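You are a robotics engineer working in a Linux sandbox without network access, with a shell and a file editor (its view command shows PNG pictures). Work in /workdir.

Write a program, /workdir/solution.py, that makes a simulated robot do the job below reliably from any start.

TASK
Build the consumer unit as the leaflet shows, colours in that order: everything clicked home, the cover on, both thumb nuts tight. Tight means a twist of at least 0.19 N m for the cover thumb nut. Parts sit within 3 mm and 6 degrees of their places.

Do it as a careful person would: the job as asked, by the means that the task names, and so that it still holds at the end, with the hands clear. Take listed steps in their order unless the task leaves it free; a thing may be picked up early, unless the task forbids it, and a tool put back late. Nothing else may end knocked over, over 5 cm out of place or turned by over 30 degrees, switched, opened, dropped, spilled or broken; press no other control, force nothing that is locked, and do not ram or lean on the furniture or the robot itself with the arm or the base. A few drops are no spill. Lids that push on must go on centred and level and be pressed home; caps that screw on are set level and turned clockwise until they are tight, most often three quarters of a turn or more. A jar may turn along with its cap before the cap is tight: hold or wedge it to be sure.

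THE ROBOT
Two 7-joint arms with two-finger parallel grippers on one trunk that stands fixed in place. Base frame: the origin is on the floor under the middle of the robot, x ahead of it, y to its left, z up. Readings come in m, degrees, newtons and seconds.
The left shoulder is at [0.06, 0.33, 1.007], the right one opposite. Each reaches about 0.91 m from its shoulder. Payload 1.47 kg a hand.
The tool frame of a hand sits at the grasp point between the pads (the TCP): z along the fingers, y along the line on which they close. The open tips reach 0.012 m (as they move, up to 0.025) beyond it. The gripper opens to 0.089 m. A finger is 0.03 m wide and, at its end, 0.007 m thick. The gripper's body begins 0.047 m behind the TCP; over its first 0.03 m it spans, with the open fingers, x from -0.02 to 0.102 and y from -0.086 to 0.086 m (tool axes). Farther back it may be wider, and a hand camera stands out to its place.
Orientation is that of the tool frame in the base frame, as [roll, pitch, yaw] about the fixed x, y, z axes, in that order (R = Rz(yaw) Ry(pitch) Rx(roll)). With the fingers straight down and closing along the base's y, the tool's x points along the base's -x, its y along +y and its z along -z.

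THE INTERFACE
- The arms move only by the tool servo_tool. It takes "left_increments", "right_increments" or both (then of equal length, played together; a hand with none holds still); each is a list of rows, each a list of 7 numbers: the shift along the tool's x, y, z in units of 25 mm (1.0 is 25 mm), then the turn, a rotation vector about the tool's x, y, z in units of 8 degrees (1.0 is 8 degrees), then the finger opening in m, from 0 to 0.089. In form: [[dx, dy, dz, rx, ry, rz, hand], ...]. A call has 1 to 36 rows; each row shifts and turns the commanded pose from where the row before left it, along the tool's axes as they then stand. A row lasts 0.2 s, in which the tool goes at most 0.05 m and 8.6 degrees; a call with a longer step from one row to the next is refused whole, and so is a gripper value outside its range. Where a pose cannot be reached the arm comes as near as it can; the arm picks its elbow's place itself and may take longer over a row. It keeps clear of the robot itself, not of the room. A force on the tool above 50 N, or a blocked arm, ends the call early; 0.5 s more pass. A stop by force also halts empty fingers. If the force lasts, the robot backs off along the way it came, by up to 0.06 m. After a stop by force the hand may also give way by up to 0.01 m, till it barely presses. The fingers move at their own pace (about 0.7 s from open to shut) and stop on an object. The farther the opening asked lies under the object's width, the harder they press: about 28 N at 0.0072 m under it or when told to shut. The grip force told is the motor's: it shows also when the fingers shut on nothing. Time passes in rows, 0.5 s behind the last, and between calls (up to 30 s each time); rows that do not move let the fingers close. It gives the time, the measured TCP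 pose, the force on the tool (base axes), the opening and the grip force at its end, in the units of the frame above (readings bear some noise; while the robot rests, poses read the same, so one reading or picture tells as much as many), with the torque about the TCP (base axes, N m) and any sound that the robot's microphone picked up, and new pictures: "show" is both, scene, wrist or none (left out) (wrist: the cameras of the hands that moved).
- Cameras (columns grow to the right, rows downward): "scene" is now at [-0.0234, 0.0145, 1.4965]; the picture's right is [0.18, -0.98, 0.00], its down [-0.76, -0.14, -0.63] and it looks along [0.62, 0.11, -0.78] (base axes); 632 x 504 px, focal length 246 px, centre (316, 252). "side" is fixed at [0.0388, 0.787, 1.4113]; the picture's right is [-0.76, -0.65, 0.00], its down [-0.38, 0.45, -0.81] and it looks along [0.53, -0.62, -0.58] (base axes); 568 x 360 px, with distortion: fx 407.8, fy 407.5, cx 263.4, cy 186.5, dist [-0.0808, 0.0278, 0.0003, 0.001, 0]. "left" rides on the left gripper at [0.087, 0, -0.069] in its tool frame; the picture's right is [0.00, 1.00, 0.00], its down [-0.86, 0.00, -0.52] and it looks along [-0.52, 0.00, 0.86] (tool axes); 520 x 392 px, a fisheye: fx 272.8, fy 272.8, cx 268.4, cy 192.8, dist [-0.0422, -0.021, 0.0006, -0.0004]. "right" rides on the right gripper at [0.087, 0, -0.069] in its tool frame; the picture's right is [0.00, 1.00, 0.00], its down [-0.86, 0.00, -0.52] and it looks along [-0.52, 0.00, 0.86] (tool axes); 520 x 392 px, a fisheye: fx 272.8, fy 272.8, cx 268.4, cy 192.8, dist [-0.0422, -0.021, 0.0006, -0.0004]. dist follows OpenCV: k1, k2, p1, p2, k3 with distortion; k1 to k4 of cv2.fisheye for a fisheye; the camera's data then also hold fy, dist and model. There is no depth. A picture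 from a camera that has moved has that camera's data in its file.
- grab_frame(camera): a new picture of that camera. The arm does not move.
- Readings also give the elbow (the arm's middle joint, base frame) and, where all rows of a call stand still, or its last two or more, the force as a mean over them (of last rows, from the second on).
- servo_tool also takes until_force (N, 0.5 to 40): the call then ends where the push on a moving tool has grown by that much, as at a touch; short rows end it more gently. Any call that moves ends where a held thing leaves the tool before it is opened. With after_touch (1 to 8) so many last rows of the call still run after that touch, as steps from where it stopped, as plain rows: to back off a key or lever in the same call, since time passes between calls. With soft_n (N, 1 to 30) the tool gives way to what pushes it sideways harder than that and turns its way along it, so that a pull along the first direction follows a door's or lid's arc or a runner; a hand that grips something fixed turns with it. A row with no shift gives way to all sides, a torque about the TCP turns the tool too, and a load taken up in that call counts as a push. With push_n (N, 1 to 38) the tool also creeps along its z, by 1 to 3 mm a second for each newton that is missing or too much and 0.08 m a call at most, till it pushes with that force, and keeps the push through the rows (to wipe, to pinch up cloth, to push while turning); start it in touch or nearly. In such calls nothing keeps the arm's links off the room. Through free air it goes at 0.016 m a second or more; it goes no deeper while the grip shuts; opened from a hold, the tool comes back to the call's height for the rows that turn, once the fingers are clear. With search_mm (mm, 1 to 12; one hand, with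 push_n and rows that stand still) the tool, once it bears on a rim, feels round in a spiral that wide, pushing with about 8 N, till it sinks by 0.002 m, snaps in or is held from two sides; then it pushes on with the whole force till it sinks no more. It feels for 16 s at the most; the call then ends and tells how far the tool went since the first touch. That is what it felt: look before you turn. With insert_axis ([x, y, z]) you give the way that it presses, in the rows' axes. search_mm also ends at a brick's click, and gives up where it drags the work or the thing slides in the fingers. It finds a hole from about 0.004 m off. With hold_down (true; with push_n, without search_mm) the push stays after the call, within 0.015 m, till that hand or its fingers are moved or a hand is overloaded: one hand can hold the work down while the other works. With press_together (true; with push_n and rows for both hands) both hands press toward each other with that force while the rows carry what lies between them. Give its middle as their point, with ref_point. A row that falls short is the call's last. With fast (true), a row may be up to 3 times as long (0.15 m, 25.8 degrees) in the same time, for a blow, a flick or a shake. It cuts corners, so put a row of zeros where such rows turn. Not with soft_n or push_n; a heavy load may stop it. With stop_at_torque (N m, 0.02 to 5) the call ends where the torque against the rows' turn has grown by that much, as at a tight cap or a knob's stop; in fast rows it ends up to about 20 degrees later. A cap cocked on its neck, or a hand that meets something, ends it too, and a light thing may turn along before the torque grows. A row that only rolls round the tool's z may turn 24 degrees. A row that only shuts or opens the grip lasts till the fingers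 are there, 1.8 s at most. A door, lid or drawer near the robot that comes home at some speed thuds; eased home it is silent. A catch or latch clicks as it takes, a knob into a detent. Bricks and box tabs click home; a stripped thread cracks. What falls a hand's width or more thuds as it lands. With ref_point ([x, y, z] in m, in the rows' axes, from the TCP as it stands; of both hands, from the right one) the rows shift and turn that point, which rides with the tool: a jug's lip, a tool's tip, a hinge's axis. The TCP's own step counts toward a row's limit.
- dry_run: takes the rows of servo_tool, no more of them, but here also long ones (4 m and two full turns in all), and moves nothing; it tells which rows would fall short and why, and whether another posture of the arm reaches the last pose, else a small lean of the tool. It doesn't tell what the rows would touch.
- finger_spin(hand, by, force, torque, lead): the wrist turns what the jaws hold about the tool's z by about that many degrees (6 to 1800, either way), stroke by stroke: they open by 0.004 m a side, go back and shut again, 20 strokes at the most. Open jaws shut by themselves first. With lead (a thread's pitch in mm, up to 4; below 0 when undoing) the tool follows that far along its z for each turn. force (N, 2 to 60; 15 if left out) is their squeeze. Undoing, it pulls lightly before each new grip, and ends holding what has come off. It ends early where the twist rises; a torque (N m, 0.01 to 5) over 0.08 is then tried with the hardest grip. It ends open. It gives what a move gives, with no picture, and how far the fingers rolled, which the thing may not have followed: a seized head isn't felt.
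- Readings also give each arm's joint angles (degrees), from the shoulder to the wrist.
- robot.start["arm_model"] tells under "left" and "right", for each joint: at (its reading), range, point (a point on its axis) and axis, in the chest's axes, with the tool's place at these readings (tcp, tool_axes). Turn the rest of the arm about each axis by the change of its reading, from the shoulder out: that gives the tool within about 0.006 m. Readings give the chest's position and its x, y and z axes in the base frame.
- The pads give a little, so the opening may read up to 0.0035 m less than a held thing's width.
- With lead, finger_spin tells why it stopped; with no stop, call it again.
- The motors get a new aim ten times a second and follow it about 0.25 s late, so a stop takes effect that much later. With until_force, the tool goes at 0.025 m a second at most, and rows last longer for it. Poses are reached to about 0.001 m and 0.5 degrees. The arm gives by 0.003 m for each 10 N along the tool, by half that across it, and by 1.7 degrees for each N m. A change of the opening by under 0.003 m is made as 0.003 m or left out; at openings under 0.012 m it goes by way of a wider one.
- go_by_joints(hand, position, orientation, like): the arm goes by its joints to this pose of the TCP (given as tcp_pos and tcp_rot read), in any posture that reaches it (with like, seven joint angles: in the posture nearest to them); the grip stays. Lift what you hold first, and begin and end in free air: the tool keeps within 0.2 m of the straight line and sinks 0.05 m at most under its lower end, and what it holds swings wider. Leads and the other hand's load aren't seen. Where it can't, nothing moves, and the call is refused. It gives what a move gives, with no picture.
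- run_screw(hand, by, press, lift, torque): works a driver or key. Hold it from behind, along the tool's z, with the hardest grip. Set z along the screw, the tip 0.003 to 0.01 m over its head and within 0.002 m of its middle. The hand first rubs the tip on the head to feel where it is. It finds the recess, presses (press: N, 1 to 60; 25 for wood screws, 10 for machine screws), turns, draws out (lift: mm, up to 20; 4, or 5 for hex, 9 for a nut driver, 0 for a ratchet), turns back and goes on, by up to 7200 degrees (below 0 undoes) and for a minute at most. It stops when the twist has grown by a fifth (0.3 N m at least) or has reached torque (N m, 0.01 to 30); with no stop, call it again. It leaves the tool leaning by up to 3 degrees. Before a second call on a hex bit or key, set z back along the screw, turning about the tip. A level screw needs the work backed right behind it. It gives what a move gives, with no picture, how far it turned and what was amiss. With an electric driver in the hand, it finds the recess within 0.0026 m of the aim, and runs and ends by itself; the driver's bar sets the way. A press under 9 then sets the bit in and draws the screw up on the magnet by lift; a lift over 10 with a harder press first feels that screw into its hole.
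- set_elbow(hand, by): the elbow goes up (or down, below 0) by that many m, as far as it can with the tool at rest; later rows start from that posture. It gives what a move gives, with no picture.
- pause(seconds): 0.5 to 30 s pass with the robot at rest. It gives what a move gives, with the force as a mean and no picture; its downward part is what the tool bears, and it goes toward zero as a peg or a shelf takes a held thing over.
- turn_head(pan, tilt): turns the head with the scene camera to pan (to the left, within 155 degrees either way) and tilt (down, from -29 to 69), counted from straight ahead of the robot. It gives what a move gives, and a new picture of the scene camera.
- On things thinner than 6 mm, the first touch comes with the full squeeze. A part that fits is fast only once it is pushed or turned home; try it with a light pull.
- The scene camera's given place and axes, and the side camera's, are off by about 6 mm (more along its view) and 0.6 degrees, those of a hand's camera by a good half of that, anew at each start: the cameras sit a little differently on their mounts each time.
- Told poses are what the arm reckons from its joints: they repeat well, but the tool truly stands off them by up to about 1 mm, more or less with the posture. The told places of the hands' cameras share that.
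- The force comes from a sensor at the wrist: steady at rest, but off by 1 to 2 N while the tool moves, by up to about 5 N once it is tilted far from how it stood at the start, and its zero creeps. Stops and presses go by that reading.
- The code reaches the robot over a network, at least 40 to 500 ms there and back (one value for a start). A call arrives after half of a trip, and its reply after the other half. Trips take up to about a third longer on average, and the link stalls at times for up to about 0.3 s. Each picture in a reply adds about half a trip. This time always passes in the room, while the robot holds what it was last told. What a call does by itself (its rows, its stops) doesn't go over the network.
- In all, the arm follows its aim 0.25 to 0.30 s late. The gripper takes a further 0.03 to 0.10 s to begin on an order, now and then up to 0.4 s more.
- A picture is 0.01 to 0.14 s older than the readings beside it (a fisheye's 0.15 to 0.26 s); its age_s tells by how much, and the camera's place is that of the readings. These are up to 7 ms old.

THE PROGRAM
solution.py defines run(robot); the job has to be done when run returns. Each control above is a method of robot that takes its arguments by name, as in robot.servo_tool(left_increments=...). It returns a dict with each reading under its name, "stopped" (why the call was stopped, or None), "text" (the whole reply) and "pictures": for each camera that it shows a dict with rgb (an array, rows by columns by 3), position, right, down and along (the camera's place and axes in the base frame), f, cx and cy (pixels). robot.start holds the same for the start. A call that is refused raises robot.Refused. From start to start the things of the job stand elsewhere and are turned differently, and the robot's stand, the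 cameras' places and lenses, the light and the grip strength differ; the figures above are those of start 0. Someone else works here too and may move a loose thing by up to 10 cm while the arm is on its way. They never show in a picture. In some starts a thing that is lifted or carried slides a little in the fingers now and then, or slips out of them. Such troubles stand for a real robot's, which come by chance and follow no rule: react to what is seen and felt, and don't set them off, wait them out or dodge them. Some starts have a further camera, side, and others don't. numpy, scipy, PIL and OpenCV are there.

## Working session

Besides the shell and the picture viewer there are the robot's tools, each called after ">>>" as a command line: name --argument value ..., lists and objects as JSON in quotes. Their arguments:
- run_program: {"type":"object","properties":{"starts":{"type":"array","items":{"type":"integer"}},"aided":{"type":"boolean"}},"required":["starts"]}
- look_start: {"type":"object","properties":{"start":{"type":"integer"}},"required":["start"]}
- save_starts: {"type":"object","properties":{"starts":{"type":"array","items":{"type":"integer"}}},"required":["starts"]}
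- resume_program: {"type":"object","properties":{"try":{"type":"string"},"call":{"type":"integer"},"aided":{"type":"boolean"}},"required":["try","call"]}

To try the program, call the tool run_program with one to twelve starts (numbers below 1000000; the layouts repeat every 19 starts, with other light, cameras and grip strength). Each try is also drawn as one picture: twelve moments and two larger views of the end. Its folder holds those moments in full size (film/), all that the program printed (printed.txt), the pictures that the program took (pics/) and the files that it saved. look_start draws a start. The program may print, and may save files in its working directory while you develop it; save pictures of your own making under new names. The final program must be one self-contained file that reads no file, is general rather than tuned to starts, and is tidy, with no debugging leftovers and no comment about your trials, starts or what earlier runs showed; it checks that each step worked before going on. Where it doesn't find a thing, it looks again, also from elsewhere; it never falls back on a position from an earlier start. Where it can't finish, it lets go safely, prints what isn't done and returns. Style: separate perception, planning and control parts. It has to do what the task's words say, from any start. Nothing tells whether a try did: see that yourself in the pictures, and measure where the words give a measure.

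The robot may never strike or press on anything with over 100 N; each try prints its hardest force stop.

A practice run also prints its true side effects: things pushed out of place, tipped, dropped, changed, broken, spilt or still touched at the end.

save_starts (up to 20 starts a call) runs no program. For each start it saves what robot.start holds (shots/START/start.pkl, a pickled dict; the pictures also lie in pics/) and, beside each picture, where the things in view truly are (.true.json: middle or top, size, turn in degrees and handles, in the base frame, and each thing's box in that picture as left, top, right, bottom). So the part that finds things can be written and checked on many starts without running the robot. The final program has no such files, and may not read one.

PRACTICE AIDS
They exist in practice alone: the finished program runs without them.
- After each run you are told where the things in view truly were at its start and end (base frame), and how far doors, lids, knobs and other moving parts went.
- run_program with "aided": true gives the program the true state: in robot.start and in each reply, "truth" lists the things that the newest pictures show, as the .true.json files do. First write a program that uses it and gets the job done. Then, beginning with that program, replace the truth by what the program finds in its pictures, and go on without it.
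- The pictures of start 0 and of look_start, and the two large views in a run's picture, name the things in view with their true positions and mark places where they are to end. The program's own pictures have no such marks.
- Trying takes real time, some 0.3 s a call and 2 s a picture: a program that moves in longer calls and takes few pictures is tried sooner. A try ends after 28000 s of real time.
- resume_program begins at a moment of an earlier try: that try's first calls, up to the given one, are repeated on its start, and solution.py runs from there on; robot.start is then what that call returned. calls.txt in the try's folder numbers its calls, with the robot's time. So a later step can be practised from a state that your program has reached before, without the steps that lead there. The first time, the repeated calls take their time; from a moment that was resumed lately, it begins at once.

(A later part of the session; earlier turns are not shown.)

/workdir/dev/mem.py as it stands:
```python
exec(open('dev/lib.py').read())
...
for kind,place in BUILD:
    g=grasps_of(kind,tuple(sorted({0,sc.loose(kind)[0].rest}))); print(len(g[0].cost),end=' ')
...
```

```bash
cd /workdir && cat src/i_job.py dev/debug.py dev/mk.py
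```

```text
# ======================================================================================================
# The job
# ======================================================================================================

SURVEY = {'left': ((510, 470), (740, 420), (740, 140), (510, 270), (510, 70)),
          'right': ((510, -430), (740, -380), (740, -140), (510, -250), (510, -70))}
TALLEST_PART, STEPS_PER_PART = 84.0, 14
ROOM_FOR_THE_LOST = Kind('room over the unit for a part that may have fallen on it', Shape([box(160, 110, (0, 125), WHITE)]))


def viewpoint(side, target, distance, yaw=0.0, tilt=0.0):
    """The tool pose from which the camera looks at a point, or the nearest one within reach."""
    tool = turn(Z, yaw) @ turn(Y, tilt) @ turn(X, 180)
    return within_reach(side, shift(*target - carry(tool @ CAMERA_ON_TOOL, distance * Z)[0]) @ tool, margin=10)


class Assembly:
    """Builds the unit, one step of the leaflet after the other. One hand works at a time; the other is parked."""

    def __init__(self, robot):
        readings = robot.pause(seconds=0.5)
        self.hands = {side: Hand(robot, side, readings) for side in SHOULDERS}
        self.scene = Scene()
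        self.hand = None    # the hand at work
        self.held = None    # the step for which it has closed on a part

    # ------------------------------------------------------------------------------ moving about

    def airspace(self, opening=0, over_all=False):
        """The free air for the working hand with what it holds, also once its fingers are at another opening."""
        scene, held = self.scene, self.held
        load = [*hand_points(round(max(self.hand.opening, 0))), *hand_points(round(opening))]
        things = scene.known(held and held.part)
        if held:
            load.append(carry(invert(held.grasp.tool), held.part.kind.shape.edge_samples(8)[0]))
        if scene.lost:
            things.append(Thing(ROOM_FOR_THE_LOST, scene.base.pose))
        return Airspace(self.hand.side, Relief(things, scene.table), scene.level + TALLEST_PART * over_all, np.vstack(load))

    def fly(self, tool, airspace):
        """Takes the working hand through the air to a pose, by way of its parking place if need be."""
        hand = self.hand
        flight = airspace.flight(hand.joints, hand.aim, tool)
        if flight is None:
            parking = PARKING[hand.side]
            if tool is parking or not airspace.flight(Posture(hand.side, parking).joints(), parking, tool):
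                raise Trouble('there is no way through the air')
            self.fly(parking, airspace)
            return self.fly(tool, airspace)
        up, joints, down = flight
        hand.move(up, stride=25)
        hand.swing(down[0], joints)
        hand.move(down[1:])

    def use(self, side):
        if self.hand is not self.hands[side]:
            self.park()
            self.hand = self.hands[side]
        return self.hand

    def park(self):
        if self.hand is not None:
            self.fly(PARKING[self.hand.side], self.airspace(over_all=True))
            self.hand = None

    # ------------------------------------------------------------------------------ looking

    def photograph(self, side, tools):
        """Views from as many of some poses as the hand can get to."""
        hand, shots = self.use(side), []
        for tool in tools:
            with contextlib.suppress(Trouble):
                airspace = self.airspace(over_all=True)
                self.fly(airspace.above(tool), airspace)
                if hand.opening > 0:
                    hand.set_fingers(0)
                shots.append(hand.snap())
        hand.camera = hand.camera or Camera([picture for picture, _ in shots])
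        return [View(hand.camera, *shot) for shot in shots]

    def overview(self, side, spots, yaw=0.0):
        targets = [np.array([*spot, self.scene.level]) for spot in spots]
        return self.photograph(side, [viewpoint(side, target, 330, yaw, -31 * (yaw == 0)) for target in targets])

    def circle(self, side, target, distance):
        """Views of a point from four sides."""
        bearing = np.degrees(np.arctan2(*(target - SHOULDERS[side])[1::-1]))
        return self.photograph(side, [viewpoint(side, target, distance, bearing + roll) for roll in (-125, -50, 50, 125)])

    def survey(self):
        """Looks at the whole table, and at the base from all round."""
        scene, views = self.scene, []
        for side, hand in self.hands.items():
            hand.swing(PARKING[side], Posture(side, PARKING[side]).joints())
        for side in SURVEY:
            views += self.overview(side, SURVEY[side])
        if not scene.find_base(views):
            raise Trouble('the base is not to be seen')
        for side in reversed(SURVEY):
            views += self.circle(side, scene.base.pose[:3, 3], 270)
        if not scene.calibrate(views):
            raise Trouble('the base does not look as it should')
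        scene.find_missing(views)

    def look_closely(self, part, views, area, last):
        """Finds a part that may have fallen, first roughly in some views and then from close by."""
        scene = self.scene
        scene.find_fallen(part, views, area, last)
        rough = Thing(part.kind, last if part.pose is None else part.pose)
        side = min(SHOULDERS, key=lambda side: abs(rough.centre[1] - SHOULDERS[side][1]) - 200 * (self.hands[side] is self.hand))
        views = self.circle(side, rough.centre, 200 + part.kind.shape.radius / 2) + best_views(views, rough.centre, 2)
        slack = 50 + part.kind.shape.radius
        scene.find_fallen(part, views, rough.centre[:2] + np.array([[-slack], [slack]]), rough.pose)

    def find_again(self, thing):
        """Looks for a thing: round where it was last, then all over the table, then from other sides."""
        scene, views = self.scene, []
        last = scene.lost.setdefault(thing, scene.base.pose)
        spots = sorted(((side, spot) for side in SURVEY for spot in SURVEY[side]),
                       key=lambda item: np.linalg.norm(item[1] - last[:2, 3]))
        for batch, yaw, area in ((spots[:3], 0, last[:2, 3] + [[-170], [170]]), (spots[3:], 0, WORK_AREA),
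                                 (spots, 70, WORK_AREA), (spots, -70, WORK_AREA)):
            if thing.pose is not None:
                break
            for side in sorted({side for side, _ in batch}, key=lambda side: self.hands[side] is not self.hand):
                views += self.overview(side, [spot for owner, spot in batch if owner == side], yaw)
            scene.forget_gone(views)
            scene.find_missing(views, area)
            self.look_closely(thing, views[-10:], area, last)
        del scene.lost[thing]

    # ------------------------------------------------------------------------------ one step

    def take(self, step):
        """Looks at a part from close by and takes it. Returns False if things no longer lie as planned."""
        scene, part, grasp, hand = self.scene, step.part, step.grasp, self.use(step.side)
        before, opening = part.pose, opening_for(grasp.width)
        lookout = self.airspace(opening).above(step.source @ grasp.tool @ shift(z=-HOVER))
        self.fly(lookout, self.airspace(opening, over_all=apart(hand.aim, lookout)[0] > 150))
        hand.set_fingers(opening)
        scene.check(hand.look(), part)
        if scene.lost or max(apart(before, part.pose)) > 4:
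            return False
        tool, airspace = part.pose @ invert(before) @ step.source @ grasp.tool, self.airspace(opening)
        self.fly(airspace.above(tool), airspace)
        self.held = step
        pick_up(hand, airspace.way_down(hand.aim, tool), grasp.width)
        return True

    def carry_to(self, tool):
        """Carries the held part to above a pose of the tool, and returns the free air."""
        airspace = self.airspace()
        self.fly(airspace.above(tool), airspace)
        if not self.hand.holds(self.held.grasp.width):
            raise Trouble('the part has slipped out of the fingers')
        return airspace

    def let_go(self, pose):
        self.hand.set_fingers(opening_for(self.held.grasp.width))
        self.held.part.pose, self.held = pose, None

    def put_down(self, pose):
        tool = pose @ self.held.grasp.tool
        airspace = self.carry_to(tool)
        set_down(self.hand, airspace.way_down(self.hand.aim, raised(tool, 6)))
        self.let_go(pose)

    def install(self, step):
        scene, hand, kind, fitting = self.scene, self.hand, step.part.kind, step.part.kind.fitting
        place = invert(scene.base.pose) @ step.target
        airspace = self.carry_to(step.target @ step.grasp.tool)
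        view = hand.look()
        grip = scene.track_in_hand(step.part, view, step.grasp)
        if grip is None:
            raise Trouble('the part has turned in the fingers')
        scene.track_base(view)
        goal = scene.base.pose @ place
        seat = goal @ grip
        entry = shift(*fitting.sidestep * scene.base.pose[:3, 0]) @ raised(seat, fitting.entry)
        way_down = airspace.way_down(hand.aim, entry)
        hand.move(way_down[:1] * 2)
        if hand.feel(way_down, 6):
            raise Trouble('the part met something above its place')
        if kind is COVER:
            lower_over(hand, seat, fitting)
        elif kind is NUT:
            Screwing(hand, seat, goal[:2, 3], step.grasp.width).run()
        elif not click_home(hand, seat, fitting):
            self.let_go(goal)
            top = carry(goal, kind.shape.corners[:, 2].max() * Z)[0]
            press_home(hand, shift(*top - carry(seat, finger_reach(0) * Z)[0]) @ seat)
        step.part.fitted = True
        if self.held:
            self.let_go(goal)

    def empty_hand(self):
        """After trouble: puts a part that is still held back where it came from, and has it looked for."""
        step, hand = self.held, self.hand
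        if step is not None:
            if hand.holds(step.grasp.width):
                self.put_down(step.source)
            else:
                self.let_go(step.source if hand.opening > step.grasp.width else hand.pose @ invert(step.grasp.tool))
                airspace = self.airspace()
                hand.move(airspace.climb(hand.aim, airspace.above(hand.aim)[2, 3])[1:])
            self.scene.lose(step.part)

    # ------------------------------------------------------------------------------ the whole

    def fit(self, kind, place):
        """Brings one part of a kind to a place in the base, in as many steps as that takes."""
        scene, banned = self.scene, []
        for _ in range(STEPS_PER_PART):
            step = None
            try:
                self.empty_hand()
                while scene.lost:
                    self.find_again(next(iter(scene.lost)))
                if all(part.pose is None for part in scene.loose(kind)):
                    self.find_again(scene.loose(kind)[0])
                step = choose_step(scene, kind, scene.base.pose @ place, banned)
                if step is None:
                    break
                if self.take(step):
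                    if step.final:
                        return self.install(step)
                    self.put_down(step.target)
                    if not Thing(step.part.kind, step.source).lies_flat(scene.level):
                        scene.lose(step.part)
            except Trouble:
                if step is not None:
                    banned.append(step.source @ step.grasp.tool)
        raise Trouble(f'the {kind.name} could not be brought to its place')

    def build(self):
        if self.scene.table is None:
            self.survey()
        for kind, place in BUILD[len(BUILD) - len(self.scene.loose()):]:
            self.fit(kind, place)

    def stand_back(self):
        for action in (self.empty_hand, self.empty_hand, self.park):
            with contextlib.suppress(Trouble):
                action()


def run(robot):
    assembly = Assembly(robot)
    try:
        assembly.build()
    except Trouble as trouble:
        print(f'Stopped, as {trouble}. Not fitted:', ', '.join(part.kind.name for part in assembly.scene.loose()))
    assembly.stand_back()


# ---- development wrapper
import pickle, base64, time, traceback
np.set_printoptions(precision=1, suppress=True, linewidth=200)
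LOG = open('log.txt', 'w')
def log(*a): print(*a, file=LOG, flush=True)
KINDS = {k.name: k for k in list(globals().values()) if isinstance(k, Kind)}
class Spy:
    def __init__(s, robot, n0): s.r, s.n, s.clock, s.start, s.Refused, s.last = robot, n0, 0, robot.start, robot.Refused, None
    def __getattr__(s, name):
        f = getattr(s.r, name)
        def g(**kw):
            s.n += 1
            try: r = f(**kw)
            except s.Refused as e: log('      #%d %s REFUSED' % (s.n, name), str(e)[:200]); raise
            if 'clock' in r: s.clock = r['clock']; s.last = r
            extra = [l[:150] for l in r['text'].split('\n') if l and not l.startswith(('clock', 'left_', 'right_', 'chest', 'head pan', 'left joints', 'right joints', 'every row', 'truth', 'stops so far')) and 'as much as was asked' not in l]
            if extra: log('      #%d %s' % (s.n, name), extra)
            return r
        return g
def dump_state(A):
    sc = A.scene; things = (sc.base, sc.leaflet, *sc.parts)
    return dict(n=G['spy'].n, level=sc.level, table=sc.table, things=[(t.pose, t.fitted) for t in things], lost={things.index(t): v for t, v in sc.lost.items()},
                busy=A.hand and A.hand.side, hands={h: (x.aim, x.opening, x.camera.__dict__) for h, x in A.hands.items()})
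def load_state(A, S):
    sc = A.scene; things = (sc.base, sc.leaflet, *sc.parts); sc.level, sc.table = S['level'], S['table']
    for t, (p, f) in zip(things, S['things']): t.pose, t.fitted = p, f
    sc.lost = {things[i]: v for i, v in S['lost'].items()}; A.hand = A.hands.get(S['busy'])
    for h, (aim, op, cam) in S['hands'].items():
        x = A.hands[h]; x.aim, x.opening = aim, op; x.camera = Camera.__new__(Camera); x.camera.__dict__.update(cam)
def wrap(cls, name, before=None, after=None):
    f = getattr(cls, name) if not isinstance(cls, dict) else cls[name]
    def g(*a, **k):
        c = before(*a, **k) if before else None
        try: r = f(*a, **k)
        except Trouble as e:
            if not getattr(e, 'told', 0): log('   TROUBLE in', name, e); e.told = 1
            raise
        if after: after(c, r, *a, **k)
        return r
    if isinstance(cls, dict): cls[name] = g
    else: setattr(cls, name, g)
def delta(a, b):
    d = invert(a) @ b; return np.r_[d[:3, 3], rotation_vector(d)]
STATES, SHOTS, G = {}, [], {}
def b_plan(*a):
    G.pop('verbose', 0); STATES[G['spy'].n] = dump_state(G['A']); return time.process_time()
def a_plan(t, st, sc, kind, *r):
    G.pop('seat', 0); R = G['spy']
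    if st is None: return log('#%d NO PLAN' % R.n, kind.name)
    g = st.grasp; a, b = st.source @ g.tool, st.target @ g.tool
    log(f'#{R.n} t{R.clock:.0f} {st.part.kind.name} r{st.part.rest} {st.source[:2, 3].round()} {st.side} w{g.width:.0f} lean {lean_of(a):.0f}/{lean_of(b):.0f} roll {Posture(st.side, a).roll:.0f}/{Posture(st.side, b).roll:.0f}',
        'FINAL' if st.final else f'-> {st.target[:2, 3].round()}', 'tip', (g.tool @ shift(z=finger_reach(g.width)))[:3, 3], f'c{st.cost:.1f} cpu{time.process_time() - t:.1f}')
wrap(globals(), 'choose_step', b_plan, a_plan)
def a_snap(c, r, h):
    d = dict(r[0]); A = G['A']; d.update(hand=h.side, gap=r[1] / 1000, tag=h.robot.n, state=dump_state(A) if all(x.camera for x in A.hands.values()) else None, truth=h.robot.last.get('truth'),
        held=A.held and (A.scene.parts.index(A.held.part), A.held.grasp.tool, A.held.grasp.width))
    d['rgb'] = cv2.imencode('.png', d['rgb'])[1]; SHOTS.append(d)
wrap(Hand, 'snap', None, a_snap)
def a_swing(c, r, h, tool, joints, *a):
    if np.abs(h.joints - joints).max() > 12 or apart(h.pose, tool)[0] > 3: log('      swing #%d off' % h.robot.n, joints.round(), h.joints.round(), np.round(apart(h.pose, tool), 1))
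wrap(Hand, 'swing', None, a_swing)
wrap(Scene, 'check', lambda s, v, t: t.pose, lambda p, r, s, v, t: log('   check #%d' % G['spy'].n, 'lost' if t.pose is None else delta(p, t.pose), [x.kind.name for x in s.lost] or ''))
wrap(Scene, 'track_base', lambda s, v: s.base.pose, lambda p, r, s, v: log('   base #%d' % G['spy'].n, delta(p, s.base.pose)[[0, 1, 5]], s.base.pose[:2, 3]))
def a_feel(c, r, h, poses, force, stride=5):
    if 'seat' in G: log('     feel', force, r, G['A'].scene.base.pose[:3, :3].T @ (h.pose - G['seat'])[:3, 3], 'CLICK' * h.latched, 'gap %.1f' % h.gap)
    elif r and (force > 3 or abs(h.height_over(poses[-1]) - 10) > 1.5): log('     feel', force, 'stopped %.1f above' % h.height_over(poses[-1]))
wrap(Hand, 'feel', None, a_feel)
def a_tight(c, r, S, idle, readings): log('     tighten', r, 'stroke', G.get('strokes'), 'angle %.0f gap %.1f' % (S.angle, S.hand.gap), ' '.join('%.2f' % x for x in readings[c:]))
wrap(Screwing, 'tighten', lambda S, i, r: len(r), a_tight)
def a_turn(c, r, S, angle, *a, **k):
    if k: G['strokes'] += 1; G['nutlog'].append('%.0f/%.0f' % (np.linalg.norm(S.hand.force), S.hand.gap * 10 - 230))
wrap(Screwing, 'turn_to', None, a_turn)
wrap(Screwing, 'run', lambda S: G.update(strokes=0, nutlog=[], seat=S.seat), lambda c, r, S: log('     force/gap', *G['nutlog'], 't%.0f' % G['spy'].clock))
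def true_of(thing):
    c = [(np.array(t['centre']) * 1000 - thing.centre, t['tilt']) for t in G['spy'].last.get('truth', []) if thing.kind.name.split()[0] in t['name']]
    return min(c, key=lambda c: np.linalg.norm(c[0]), default='')
_support = support
def support(contours, pose):
    G['support'] = r = _support(contours, pose); return r
wrap(Scene, 'track_in_hand', None, lambda c, r, s, t, v, g: log('   inhand', delta(g.tool, invert(t.pose) @ v.tool), np.round(G['support'], 2), 'NONE' if r is None else 'used' * (r is not g.tool), 'true', *true_of(Thing(t.kind, v.tool @ invert(g.tool)))))
for fn in ('click_home', 'lower_over', 'press_home'):
    if fn in globals(): wrap(globals(), fn, lambda h, seat, *a: G.update(seat=seat), lambda *a: G.pop('seat', 0))
wrap(globals(), 'pick_up', lambda *a: G.pop('seat', 0), lambda c, r, h, tool, w: abs(h.gap - w) > 0.6 and log('   picked gap %.1f' % h.gap))
for fn in ('take', 'install', 'put_down', 'empty_hand', 'park'): wrap(Assembly, fn)
wrap(Assembly, 'find_again', lambda A, t: A.scene.lost.get(t), lambda c, r, A, t: log('   found again #%d' % G['spy'].n, t.kind.name, c is not None and c[:2, 3], '->', *([None] if t.pose is None else (t.centre, t.rest, 'flat' if t.lies_flat(A.scene.level) else t.pose[2, :3].round(2).tolist(), *true_of(t)))))
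wrap(FallenSearch, 'find', None, lambda c, r, F, *a: log('     fallen #%d %.2f' % (G['spy'].n, r[0]), Thing(F.kind, r[1]).centre, r[1][2, :3].round(2).tolist()))
def a_survey(c, r, A):
    sc = A.scene; log('survey: level', sc.level, 'base', sc.base.pose[:2, 3], 'missing', [t.kind.name for t in (sc.leaflet, *sc.parts) if t.pose is None], 'cpu %.0f' % time.process_time())
wrap(Assembly, 'survey', None, a_survey)
_init = Assembly.__init__
def init(A, robot):
    _init(A, robot); G['A'] = A
    if STATE: load_state(A, pickle.loads(base64.b64decode(STATE)))
Assembly.__init__ = init
_run = run
def run(robot):
    spy = G['spy'] = Spy(robot, N0)
    try: _run(spy)
    except Exception: log(traceback.format_exc()[-700:]); print('EXC', traceback.format_exc()[-100:])
    log('end #%d t%.0f cpu %.0f' % (spy.n, spy.clock, time.process_time()), 'loose', [p.kind.name for p in G['A'].scene.loose()])
    pickle.dump(STATES, open('states.pkl', 'wb')); pickle.dump(SHOTS, open('shots.pkl', 'wb'))
"""mk.py [run-folder call] [+extra.py]: builds solution.py with the development wrapper; 'final' builds it bare."""
import sys, glob, pickle, base64
src = ''.join(open(f).read() for f in sorted(glob.glob('/workdir/src/*.py')))
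args = [a for a in sys.argv[1:] if not a.startswith('+')]
if args != ['final']:
    state, n0 = None, 0
    if args:
        n0 = int(args[1]); S = pickle.load(open(f'/workdir/{args[0]}/states.pkl', 'rb'))[n0]; state = base64.b64encode(pickle.dumps(S)).decode()
    src += open('/workdir/dev/debug.py').read() + f'STATE, N0 = {state!r}, {n0}\n'
    src += ''.join(open(a[1:]).read() for a in sys.argv[1:] if a.startswith('+'))
compile(src, 'solution.py', 'exec'); open('/workdir/solution.py', 'w').write(src)
```

```bash
cd /workdir && cat dev/brief.py dev/ins.py dev/ed.py dev/plan_all.py dev/mem.py dev/lib.py; ls runs/025_start47; free -m
```

```text
"""brief.py run...: the log without the uneventful lines"""
import sys, re, glob
for r in sys.argv[1:]:
  for f in sorted(glob.glob(f'/workdir/runs/{r}*/log.txt')):
    print('==', f.split('/')[-2]); blocks = re.split(r'\n(?=#|end |survey)', open(f).read())
    for b in blocks:
        if re.search('TROUBLE|NO PLAN|lost|found again|stopped in|stopped .[lr]|pop|thud|crack|Trace|^end |used|out of reach|off .', b.replace('the torque grew', 'TG').replace('stopped in row', 'sir') if 'torque grew' in b else b) or b.count('feel') > 2:
            L = [re.sub(r' +', ' ', l).replace('; the commanded pose is now the measured one', '')[:150] for l in b.split('\n') if not re.match(r'\s+(base|check #\d+ \[.*\] $)|.*REFUSED|.*torque grew', l)]
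            print(re.sub(r' c\d+.*cpu.*', '', L[0]), *L[1:], sep='\n  ')
"""ins.py regex runs...: the tries of each insertion"""
import sys, re, glob
for r in sys.argv[2:]:
  for f in sorted(glob.glob(f'/workdir/runs/{r}*/log.txt')):
    for b in re.split(r'\n(?=#|end |survey)', open(f).read()):
        h = b.split('\n')[0]
        if 'FINAL' not in h or not re.search(sys.argv[1], h): continue
        F = re.findall(r'feel (\S+) (\w+) \[(.*?)\] (CLICK)?', b)
        if not F: continue
        m = re.search(r't\d+ (\w+).*(left|right) w(\d+) lean \d+/(\d+) roll \S+/(\S+) .*tip \[(.*?)\]', h); ih = re.search(r'inhand \[(.*?)\].*?\] (\w*) ?true (\[.*?\])?', b); ba = re.search(r'base #\d+ \[(.*?)\]', b)
        sq = lambda s: ','.join(x.rstrip('.') for x in s.split())
        print(f.split('/')[-2][9:], m[1][:4], m[2][0], 'w' + m[3], 'L' + m[4], 'tip', sq(m[6]), 'ih', sq(ih[1]).rsplit(',', 3)[0] + ('U' if ih[2] else ''), 'b', sq(ba[1]).rsplit(',', 1)[0], '|', ' '.join(('F' if x[0] == '39.0' else '') + sq(x[2]) + ('*' if x[3] else '') for x in F[:5]), 'POP' * ('pop' in b))
def edit(path, *pairs):
    p = '/workdir/src/' + path if not path.startswith('/') else path
    s = open(p).read()
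    for a, b in zip(pairs[::2], pairs[1::2]):
        assert s.count(a) == 1, (s.count(a), a)
        s = s.replace(a, b)
    open(p, 'w').write(s)
def between(path, a, b, new):
    p = '/workdir/src/' + path; s = open(p).read(); i = s.index(a); j = s.index(b, i + 1) if b else len(s)
    open(p, 'w').write(s[:i] + new + s[j:])
"""plan_all.py mincost layouts...: plans whole jobs offline, flights included."""
exec(open('dev/lib.py').read())
def desc(st):
    g=st.grasp; a=st.source@g.tool; b=st.target@g.tool
    return f"{st.side[0].upper()} w{g.width:.0f} lean{lean_of(a):.0f}/{lean_of(b):.0f} roll{Posture(st.side,a).roll:.0f}/{Posture(st.side,b).roll:.0f}" + ('' if st.final else f' ->{st.target[:2,3].round()}')
class Fake:
    def __init__(s,side): s.side=side; s.aim=PARKING[side]; s.joints=Posture(side,s.aim).joints(); s.opening=0; s.top=0
    def move(s,poses,stride=0):
        for p in poses:
            j=solve_joints(s.side,p,s.joints)
            if j is None: raise Trouble(f'leg unreachable {p[:3,3].round()} {s.joints.round()}')
            s.joints,s.aim=j,p
    def swing(s,t,j): s.aim,s.joints=t,j; s.top=max(s.top,t[2,3])
LAST=[]
_fl=Airspace.flight
def flight(s,j,a,b):
    LAST[:]=[j.round(),a[:3,3].round(),b[:3,3].round(),round(float(lean_of(a))),round(float(lean_of(b))),Posture(s.side,b).roll.round()]; r=_fl(s,j,a,b)
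    return r
Airspace.flight=flight
def act(A,st):
    h=A.use(st.side); g=st.grasp; op=opening_for(g.width); tool=st.source@g.tool
    look=A.airspace(op).above(tool@shift(z=-HOVER)); A.fly(look,A.airspace(op,over_all=apart(h.aim,look)[0]>150)); h.opening=op
    a=A.airspace(op); A.fly(a.above(tool),a); h.move(a.way_down(h.aim,tool)); A.held=st; h.opening=g.width-9; h.top=0
    tool=st.target@g.tool; a=A.airspace(); A.fly(a.above(tool),a); h.move(a.way_down(h.aim,tool)); h.opening=op
    return h.top
for s in map(int,sys.argv[2:]):
    sc=scene(s,False); t0=time.time(); n=0
    A=Assembly.__new__(Assembly); A.scene=sc; A.hands={h:Fake(h) for h in SHOULDERS}; A.hand=A.held=None
    for kind,place in BUILD:
        goal=sc.base.pose@place; t=time.time()
        c=[p for p in sc.loose(kind) if p.pose is not None]
        if not c: print('  missing',kind.name); continue
        line=[]; r=None; first=0
        for k in range(7):
            st=choose_step(sc,kind,goal,[])
            if not st: line.append('NO PLAN'); c[0].pose=goal; c[0].fitted=True; first=99; break
            n+=1; first=max(first,st.cost+20*(st.part.kind is not kind))
            if r is None: r=(st.part.rest, st.part.pose[:2,3].round())
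            line.append(('' if st.part.kind is kind else f'[{st.part.kind.name}] ')+desc(st))
            try:
                top=act(A,st)
                if top>1010: line.append(f'HIGH {top:.0f}'); first=99
            except Trouble as e:
                import traceback; line.append(f'TROUBLE {e} held={bool(A.held)} ' + '>'.join(f.name for f in traceback.extract_tb(e.__traceback__)) + str(LAST)); first=99; first=99; A.hands={h:Fake(h) for h in SHOULDERS}; A.hand=None
            A.held=None; st.part.pose=st.target
            if st.final: st.part.fitted=True; break
        if first>float(sys.argv[1]) or kind.name==os.environ.get('K'): print(f'  {kind.name[:9]:9} {r} c{first:.1f} t{time.time()-t:.1f}', ' | '.join(line))
    print('layout',s,'steps',n,'time',round(time.time()-t0),flush=True)
exec(open('dev/lib.py').read())
import resource, tracemalloc
rss('import')
sc=scene(int(sys.argv[1]),False)
for kind,place in BUILD:
    g=grasps_of(kind,tuple(sorted({0,sc.loose(kind)[0].rest}))); print(len(g[0].cost),end=' ')
    goal=sc.base.pose@place; st=choose_step(sc,kind,goal,[]); rss(kind.name)
    p=sc.loose(kind)[0]; p.pose=goal; p.fitted=True
import sys, glob, pickle, time, re, os
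_src = ''.join(open(f).read() for f in sorted(glob.glob('/workdir/src/*.py')))
open('/tmp/built.py', 'w').write(_src)
exec(compile(_src, '/tmp/built.py', 'exec'))
np.set_printoptions(precision=2, suppress=True, linewidth=200)
def load(s, path=None):
    S = pickle.load(open(path or f'/workdir/data/s{s}.pkl', 'rb'))
    cams = {h: Camera([d for d in S if d['hand'] == h]) for h in ('left', 'right') if any(d['hand'] == h for d in S)}
    V = []
    for d in S:
        if d['hand'] not in cams: continue
        v = View(cams[d['hand']], d, d['gap'] * 1000); v.raw = d['rgb']; v.hand = d['hand']; v.tag = d['tag']; V.append(v)
    return cams, V
def truth(s):
    out = []; cur = None
    for l in open('/workdir/data/all.txt'):
        if l.startswith('=='): cur = int(l.split()[-1]); continue
        if cur == s % 19:
            m = re.match(r'\s*(.*?) (\[.*?\]) (\[.*?\]) (\S+) (\S+)', l)
            out.append((m[1], np.array(eval(m[2])) * 1000, float(m[4]), float(m[5])))
    return out
def overlay(v, things, sc=2, fingers=True):
    raw = v.raw if hasattr(v, 'raw') else np.clip(v.rgb * 220, 0, 255).astype(np.uint8)
    im = cv2.resize(raw[:, :, ::-1], None, fx=sc, fy=sc, interpolation=cv2.INTER_CUBIC).copy()
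    if fingers:
        cs, _ = cv2.findContours(cv2.resize(v.clear, None, fx=sc, fy=sc).astype(np.uint8), cv2.RETR_LIST, cv2.CHAIN_APPROX_NONE); cv2.drawContours(im, cs, -1, (0, 255, 255), 1)
    for t in things:
        c = Contour(v, t, [o for o in things if o is not t])
        if not len(c.points): continue
        for u, k in zip((c.project(t.pose)[0] + 0.5) * sc - 0.5, c.contrasting):
            cv2.circle(im, (int(u[0] * 16), int(u[1] * 16)), 10, (255, 0, 255) if k else (255, 255, 0), -1, cv2.LINE_AA, 4)
    return im
def sheet(ims, cols, fn):
    H = max(i.shape[0] for i in ims); W = max(i.shape[1] for i in ims)
    m = np.zeros((H * -(-len(ims) // cols), W * min(cols, len(ims)), 3), np.uint8)
    for j, i in enumerate(ims): m[j // cols * H:j // cols * H + i.shape[0], j % cols * W:j % cols * W + i.shape[1]] = i
    cv2.imwrite(fn, m)
KINDS = {k.name: k for k in list(globals().values()) if isinstance(k, Kind)}
def scene(s, views=True):
    T, m, tb = pickle.load(open(f'/workdir/data/scene{s}.pkl', 'rb')); sc = Scene(); sc.table = tb
    for t, (n, p) in zip((sc.base, sc.leaflet, *sc.parts), T): t.pose = p
    if not views: return sc
    cams, V = load(s)
    for h in cams: cams[h].mount = m[h]
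    return sc, V
def shots(run):
    S = pickle.load(open(glob.glob(f'/workdir/runs/{run}*')[0] + '/shots.pkl', 'rb'))
    for d in S: d['rgb'] = cv2.imdecode(d['rgb'], 1)
    return {d['tag']: d for d in S}
def restore(S):
    sc = Scene(); things = (sc.base, sc.leaflet, *sc.parts); sc.level, sc.table = S['level'], S['table']
    for t, (p, f) in zip(things, S['things']): t.pose, t.fitted = p, f
    cams = {}
    for h, (aim, op, cam) in S['hands'].items(): cams[h] = Camera.__new__(Camera); cams[h].__dict__.update(cam)
    return sc, cams
def view_of(d):
    sc, cams = restore(d['state']); v = View(cams[d['hand']], d, d['gap'] * 1000); v.raw = d['rgb']; v.hand = d['hand']; return sc, v
calls.txt
film
film.png
log.txt
pics
printed.txt
shots.pkl
solution.py
states.pkl
               total        used        free      shared  buff/cache   available
Mem:            3984         286        3788          13          67        3697
Swap:              0           0           0
```

```bash
cd /workdir && cat runs/025_start39/log.txt | cut -c1-220 | head -260
```

```text
survey: level 740.0 base [695.1  35.3] missing [] cpu 36
#43 t98 cable grommet r0 [ 749. -348.] right w27 lean 0/0 roll -103/-35 FINAL tip [-4.1  0.   9.2] c4.9 cpu1.8
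   check #48 [ 0.1 -0.5  0.   0.   0.   0. ] 
   inhand [-1.2 -0.  -1.   0.   2.   0. ] [ 1. 41.] used true [-0.2 -0.3 -1.3] 0
   base #55 [ 0.5  0.2 -0. ] [695.3  34.8]
     feel 14 True [-0.2  0.2  1. ]  gap 26.7
     feel 39.0 True [-0.   1.4 -3.2] CLICK gap 26.7
#61 t172 cable grommet r0 [ 721. -210.] right w27 lean 0/0 roll 20/-30 FINAL tip [8.3 0.  9.2] c4.6 cpu0.7
   check #67 [ 0.1 -0.5  0.   0.   0.  -0. ] 
   inhand [-0.3 -0.  -1.  -0.   2.   0. ] [ 0.9 47. ]  true [-1.3 -0.4 -0.8] 0
   base #74 [-0.1  0.   0. ] [695.3  34.9]
     feel 14 True [-0.2  0.6  1.7]  gap 26.7
     feel 39.0 True [ 0.2  1.6 -2.6] CLICK gap 26.7
#80 t215 neutral bar r1 [522. -15.] right w80 lean 60/30 roll -11/98 -> [540.   0.] tip [0.  7.6 5.5] c15.9 cpu4.5
   check #85 [ 0.4  0.  -0.4  0.   0.1  0. ] 
     feel 3 stopped 12.5 above
#94 t250 neutral bar r0 [540.   0.] left w80 lean 10/10 roll 44/20 FINAL tip [-0.   7.3  8.2] c6.5 cpu0.7
   check #100 [1.1 0.3 0.  0.  0.  0.2] 
   inhand [ 0.  -0.2 -0.1 -0.1 -0.1 -0.1] [  1. 294.]  true [ 0.3 -0.6 -1.4] 0
   base #107 [-0.4 -0.9  0. ] [694.5  35.3]
     feel 8 True [0.5 0.9 2.3]  gap 80.1
     feel 39.0 True [ 0.7  2.4 -0.6]  gap 80.1
     feel 10 True [ 0.1  0.5 -0. ]  gap 0.0
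     feel 39.0 True [-0.3  0.4 -1.2] CLICK gap 0.0
#118 t313 green breaker r0 [ 646. -189.] right w45 lean 0/0 roll 73/-35 -> [540.   0.] tip [ 0.  0. 50.] c4.7 cpu9.7
   check #124 [ 0.5 -0.3  0.   0.   0.   0.1] 
#133 t353 earth bar r1 [ 710. -153.] right w80 lean 0/0 roll -94/-32 -> [527. 158.] tip [ 0.  -3.2  8. ] c26.5 cpu6.3
   check #138 [-0.2  0.  -1.   0.   0.1  0. ] 
#147 t387 earth bar r1 [527. 158.] left w80 lean 60/30 roll 15/-79 -> [540. 200.] tip [0.  7.6 5.5] c19.4 cpu4.7
   check #154 [-1.4  0.   0.2  0.  -0.2 -0. ] 
     feel 3 stopped 12.3 above
#165 t433 earth bar r0 [540. 200.] left w80 lean 10/10 roll 61/29 FINAL tip [-0.  14.3  6.9] c9.4 cpu2.4
   check #169 [ 1.  -0.5  0.   0.   0.   0.1] 
   inhand [-0.5 -0.3  1.   0.1 -0.2 -0.1] [  0.9 312. ]  true [-0.1 -1.3 -0.6] 0
   base #176 [-0.7  0.3  0. ] [694.7  36. ]
     feel 8 True [0.6 0.3 1.5]  gap 80.1
     feel 39.0 True [ 0.8  1.1 -1. ] CLICK gap 80.1
#182 t473 main switch r0 [822. -86.] right w45 lean 30/30 roll -64/75 FINAL tip [11.7  0.  54.7] c11.2 cpu5.0
   check #188 [-0.6  0.5  0.   0.   0.  -0.5] 
   inhand [-1.5 -0.1 -0.  -0.2  1.5 -0.4] [  1. 203.]  true [-0.9  0.8 -0.6] 0
   base #197 [ 0.7  0.6 -0. ] [695.3  35.3]
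     feel 14 True [0.5 0.4 0.8]  gap 44.7
     feel 39.0 True [ 0.4  0.  -1.8] CLICK gap 44.7
#204 t531 surge module r1 [ 816. -285.] right w82 lean 30/30 roll -76/100 -> [532. 151.] tip [-1.7  0.  40.5] c21.9 cpu6.2
   check #210 [ 0.  -0.7  0.8 -0.2  0.   0. ] 
#219 t570 surge module r1 [532. 151.] left w45 lean 45/45 roll -6/-60 -> [540. 195.] tip [-4.1  0.  54.2] c11.2 cpu4.0
   check #225 [ 0.  -0.4  1.2 -0.   0.   0. ] 
      swing #232 off [ 29.   3.  -1. 138. -76.  38. -58.] [ 16.   4.  12. 138. -77.  39. -58.] [0.7 0.3]
#236 t608 surge module r0 [540. 195.] left w45 lean 0/0 roll 45/-69 FINAL tip [12.4  0.  50. ] c3.8 cpu0.5
   check #240 [  -0.5    0.     0.    -0.    -0.  -179.9] 
#240 t615 surge module r0 [540. 195.] left w45 lean 0/0 roll 47/111 FINAL tip [12.4  0.  50. ] c3.8 cpu0.6
   check #243 [ 0.  -0.2  0.   0.   0.  -0.2] 
   inhand [-0.9 -1.   0.9 -0.5  0.1 -0.4] [  1. 204.]  true [-0.4 -0.2  0. ] 0
   base #249 [-0.3 -0.3 -0. ] [695.1  35.6]
     feel 14 True [0.6 0.2 4.6]  gap 44.7
     feel 39.0 False [ 1.5  0.3 -0.6] CLICK gap 44.7
#256 t654 earth leakage module r2 [ 625. -446.] right w45 lean 30/60 roll -123/46 -> [515. 180.] tip [-8.2  0.  66.1] c13.0 cpu6.1
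   check #262 [ 0.  -0.3 -0.5  0.1 -0.   0. ] 
      #267 go_by_joints REFUSED it found no way there; nothing moved
#273 t696 earth leakage module r0 [515. 180.] left w45 lean 0/0 roll 33/112 FINAL tip [ 3.7  0.  50. ] c3.5 cpu0.5
   check #278 [-0.1 -1.4  0.   0.   0.   0.2] 
   inhand [ 0.4 -0.2 -0.6  0.1 -0.4  0.1] [ 1. 92.]  true [ 0.1 -1.  -0.4] 0
   base #284 [-0.1  0.1 -0. ] [695.2  35.7]
     feel 14 True [0.2 0.4 1.3]  gap 44.7
     feel 39.0 True [ 0.5 -0.  -0.7] CLICK gap 44.7
#290 t742 purple breaker r0 [ 640. -232.] right w45 lean 10/10 roll 83/65 FINAL tip [12.   0.  49.8] c6.9 cpu2.6
   check #295 [-0.1  0.   0.   0.   0.  -0.1] 
   inhand [ 0.6 -0.2 -0.6 -0.2  0.2 -0.2] [  0.9 176. ]  true [ 0.  -0.5 -0.2] 0
   base #301 [ 0.8  0.3 -0. ] [695.5  35. ]
     feel 14 True [-0.6 -0.3  4.9]  gap 44.7
     feel 39.0 False [-0.7  0.1 -1.1] CLICK gap 45.3
#308 t788 purple breaker r0 [ 522. -193.] right w45 lean 10/10 roll 104/67 FINAL tip [12.   0.  49.8] c6.3 cpu0.4
   check #312 [ 0.2 -0.4  0.   0.   0.  -0. ] 
   inhand [ 0.1 -0.1 -0.6  0.1 -0.2  0. ] [  0.9 175. ]  true [-0.2  0.2 -0.1] 0
   base #318 [-0.1  0.1 -0. ] [695.6  35.1]
     feel 14 True [-0.5 -0.3  6.4]  gap 44.7
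     feel 14 True [0.  3.  8.3]  gap 44.7
     feel 14 True [-0.7  1.9  8.2]  gap 44.7
      #333 servo_tool ['heard: pop']
     feel 14 True [-1.4 -0.7  7. ]  gap 44.7
     feel 14 True [-0.4 -0.9  6.5]  gap 44.7
     feel 14 True [ 0.5 -0.8  4.4]  gap 44.7
     feel 39.0 False [ 0.6 -0.4 -1.3] CLICK gap 44.7
#344 t872 blue breaker r0 [ 808. -198.] right w45 lean 30/30 roll 83/88 FINAL tip [ 9.2  0.  51.1] c10.2 cpu6.2
   check #348 [0.4 0.4 0.  0.  0.  0.2] 
   inhand [-1.9 -0.8  1.7  0.2  0.9 -0.6] [ 1. 91.]  true [-0.8  0.7 -0.8] 0
   base #354 [-0.3 -0.1  0. ] [695.5  35.4]
     feel 14 True [0.5 0.1 5.4]  gap 44.7
     feel 39.0 False [-1.3  0.7 -0.8] CLICK gap 45.3
#361 t919 yellow breaker r0 [ 699. -286.] right w45 lean 0/0 roll 80/63 FINAL tip [12.4  0.  50. ] c5.1 cpu2.0
   check #365 [ 0.2  0.1 -0.   0.   0.   0.2] 
   inhand [-0.8 -0.6  0.8 -0.4  0.6 -0.6] [  1. 142.]  true [-0.9  0.  -0. ] 0
   base #371 [ 0.3 -0.1 -0. ] [695.4  35.1]
     feel 14 True [-0.2  0.3  4. ]  gap 44.7
     feel 39.0 False [-0.1 -0.2 -0.9] CLICK gap 44.7
#378 t960 green breaker r0 [540.   0.] right w45 lean 0/0 roll -35/64 FINAL tip [12.4  0.  50. ] c4.6 cpu0.9
   check #382 [-1.  -0.6  0.   0.   0.   0.2] 
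   inhand [ 0.4 -0.3 -0.2 -0.2 -0.  -0.2] [  1. 150.]  true [ 0.1 -0.1 -0. ] 0
   base #388 [-0.1  0.   0. ] [695.5  35.2]
     feel 14 True [-0.6 -0.   6.7]  gap 44.7
     feel 14 True [0.7 2.3 8.1]  gap 44.7
     feel 14 True [-1.5 -0.2  6.8]  gap 44.7
     feel 14 True [-1.5 -0.3  6.7]  gap 44.7
     feel 14 True [-0.1 -1.   4. ]  gap 44.7
     feel 39.0 False [-0.2 -0.3 -0.7] CLICK gap 44.7
#411 t1039 green breaker r0 [ 585. -281.] right w45 lean 0/0 roll 89/66 FINAL tip [12.4  0.  50. ] c4.2 cpu0.5
   check #415 [ 0.2 -0.3  0.   0.   0.   0. ] 
   inhand [ 0.6 -0.1 -0.3 -0.1 -0.3 -0.1] [  1. 160.]  true [ 0.   0.1 -0.2] 0
   base #421 [ 0.2 -0.   0. ] [695.4  35. ]
     feel 14 True [-0.7 -0.1  3.5]  gap 44.7
     feel 39.0 True [-0.6 -0.1 -1. ] CLICK gap 44.7
#427 t1078 cover r0 [638. 416.] left w28 lean 20/20 roll 23/46 FINAL tip [131.2  -7.9  28.7] c7.7 cpu0.8
   check #433 [ 0.4 -0.2  0.   0.   0.   0. ] 
   inhand [-1.5 -0.1  0.9  0.1  1.   0.1] [  0.8 142. ]  true [ 1.4 -0.3 -0.5] 0
   base #442 [-0.4 -0.1  0. ] [695.3  35.4]
     feel 6 True [0.6 0.1 0. ] CLICK gap 27.3
#447 t1116 thumb nut r0 [469.  67.] left w24 lean 0/0 roll 33/-43 FINAL tip [0.  0.  4.5] c3.8 cpu3.4
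   check #452 [-0.3 -0.   0.   0.   0.  -0. ] 
   picked gap 23.1
   inhand [-0.2 -0.2  0.1 -0.1 -0.1  0. ] [ 1. 57.]  true [ 1.  -1.6 -0.1] 1
   base #458 [-0.4 -0.6  0. ] [694.7  35.8]
     feel 6 True [ 0.9 -0.2  5.4] CLICK gap 23.1
      #556 servo_tool ['stopped in row 13 (left hand): the torque grew by the amount asked; the commanded pose is now the measured one']
     tighten False stroke 24 angle -46 gap 23.1 0.17 0.19 0.22
      #563 servo_tool ['stopped in row 2 (left hand): the torque grew by the amount asked; the commanded pose is now the measured one']
     tighten True stroke 25 angle 36 gap 23.1 0.31 0.38
     force/gap 3/1 4/1 3/1 3/1 3/1 4/1 3/1 3/1 4/1 4/1 4/1 4/1 3/1 4/1 3/1 4/1 3/1 3/1 3/1 4/1 3/1 3/1 4/1 2/1 1/1 t1408
#566 t1410 thumb nut r0 [ 560. -105.] right w24 lean 20/20 roll -46/-6 FINAL tip [7.7 0.  7.5] c7.9 cpu1.9
   check #572 [ 0.6 -0.4  0.   0.   0.  -0. ] 
   inhand [ 1.  -0.  -0.5  0.  -0.1 -0. ] [ 0.5 62. ] NONE true [-137.8  239.3  -25.8] 0
   TROUBLE in install the part has turned in the fingers
     fallen #593 0.80 [ 559.7 -104.2  746.1] [-0.0, 0.0, 1.0]
     fallen #604 0.48 [ 559.9 -104.6  746.6] [-0.01, -0.01, 1.0]
   found again #604 thumb nut [ 560.3 -105.3] -> [ 559.9 -104.6  746.9] 0 flat [ 63.1 259.6  69.1] 0
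#604 t1491 thumb nut r0 [ 560. -105.] right w24 lean 21/20 roll -14/-6 FINAL tip [-7.7  0.   7.5] c7.8 cpu1.9
   check #607 [ 0.4  0.  -0.  -0.  -0.  -0. ] 
   picked gap 24.9
   inhand [-0.1 -0.   0.5  0.   0.1  0. ] [ 0.5 63. ] NONE true [-138.1  239.   -25.7] 0
   TROUBLE in install the part has turned in the fingers
     fallen #627 0.78 [ 560.  -104.5  745.7] [-0.0, -0.0, 1.0]
     fallen #638 0.48 [ 559.7 -104.7  746.5] [-0.03, 0.01, 1.0]
   found again #638 thumb nut [ 560.  -104.6] -> [ 559.7 -104.7  746.5] 0 [0.02, -0.02, 1.0] [ 63.3 259.7  69.5] 0
#638 t1576 thumb nut r0 [ 560. -105.] right w24 lean 19/20 roll 15/-6 FINAL tip [-7.7  0.   7.5] c7.8 cpu3.5
   check #641 [-0.2  0.3  0.  -0.   0.  -0. ] 
   inhand [ 1.  -0.   0.7  0.  -0.9  0. ] [ 0.9 61. ] used true [-138.2  239.   -25.7] 0
   base #647 [0.7 1.4 0.1] [696.1  35.1]
     feel 6 True [-0.4 -0.7  5.1] CLICK gap 23.1
      #750 servo_tool ['stopped in row 7 (right hand): the torque grew by the amount asked; the commanded pose is now the measured one']
     tighten True stroke 25 angle -5 gap 23.1 0.14 0.18 0.30 0.29
     force/gap 6/1 5/1 5/1 5/1 4/1 6/1 5/1 5/1 4/1 4/1 5/1 5/1 5/1 5/1 6/1 6/1 5/1 6/1 4/1 5/1 5/1 5/1 5/1 5/1 3/1 t1886
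#755 t1887 blanking plate r0 [ 490. -354.] right w27 lean 0/0 roll 45/67 FINAL tip [-8.7  0.  10.5] c4.5 cpu0.9
   check #760 [-0.2 -0.1  0.   0.   0.  -0.3] 
   picked gap 27.9
   inhand [-1.  -0.1  0.5 -0.  -0.5  0. ] [ 0.5 73. ] NONE true [  57.4 -376.6 -107.6] 0
   TROUBLE in install the part has turned in the fingers
     fallen #778 0.39 [ 490.4 -354.4  749.7] [0.0, -0.0, 1.0]
     fallen #786 0.52 [ 490.  -354.3  749.2] [0.0, -0.0, 1.0]
   found again #786 blanking plate [ 490.1 -354.5] -> [ 490.  -354.3  749.9] 0 flat [252.  -77.7   0.1] 0
#786 t1956 blanking plate r0 [ 742. -432.] right w27 lean 0/0 roll -31/67 FINAL tip [-8.7  0.  10.5] c4.5 cpu0.4
   check #790 [-1.   0.3  0.   0.   0.   0.4] 
   picked gap 27.9
   inhand [-1.3 -0.1 -0.5 -0.   0.8  0. ] [ 0.5 75. ]  true [-0.6 -0.8 -1.4] 0
   base #796 [-0.3 -0.5  0.1] [695.6  35.4]
     feel 14 True [-0.3  0.3  2.7]  gap 27.9
     feel 39.0 True [-0.2 -0.1 -0. ] CLICK gap 27.9
#802 t2004 blanking plate r0 [ 490. -354.] right w27 lean 0/0 roll 46/68 FINAL tip [-8.7  0.  12. ] c4.2 cpu0.2
   check #808 [-0.6  0.   0.   0.  -0.   0.2] 
   picked gap 27.9
   inhand [ 1.2 -0.1 -0.5 -0.  -5.   0.1] [ 0.8 76. ]  true [ -0.   17.9 -35.7] 0
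   base #814 [ 0.7  0.2 -0. ] [695.8  34.7]
     feel 14 True [ 0.1 -0.1  6.6]  gap 27.9
     feel 39.0 False [-0.4 -0.  -1.5] CLICK gap 27.9
end #823 t2046 cpu 172 loose []
```

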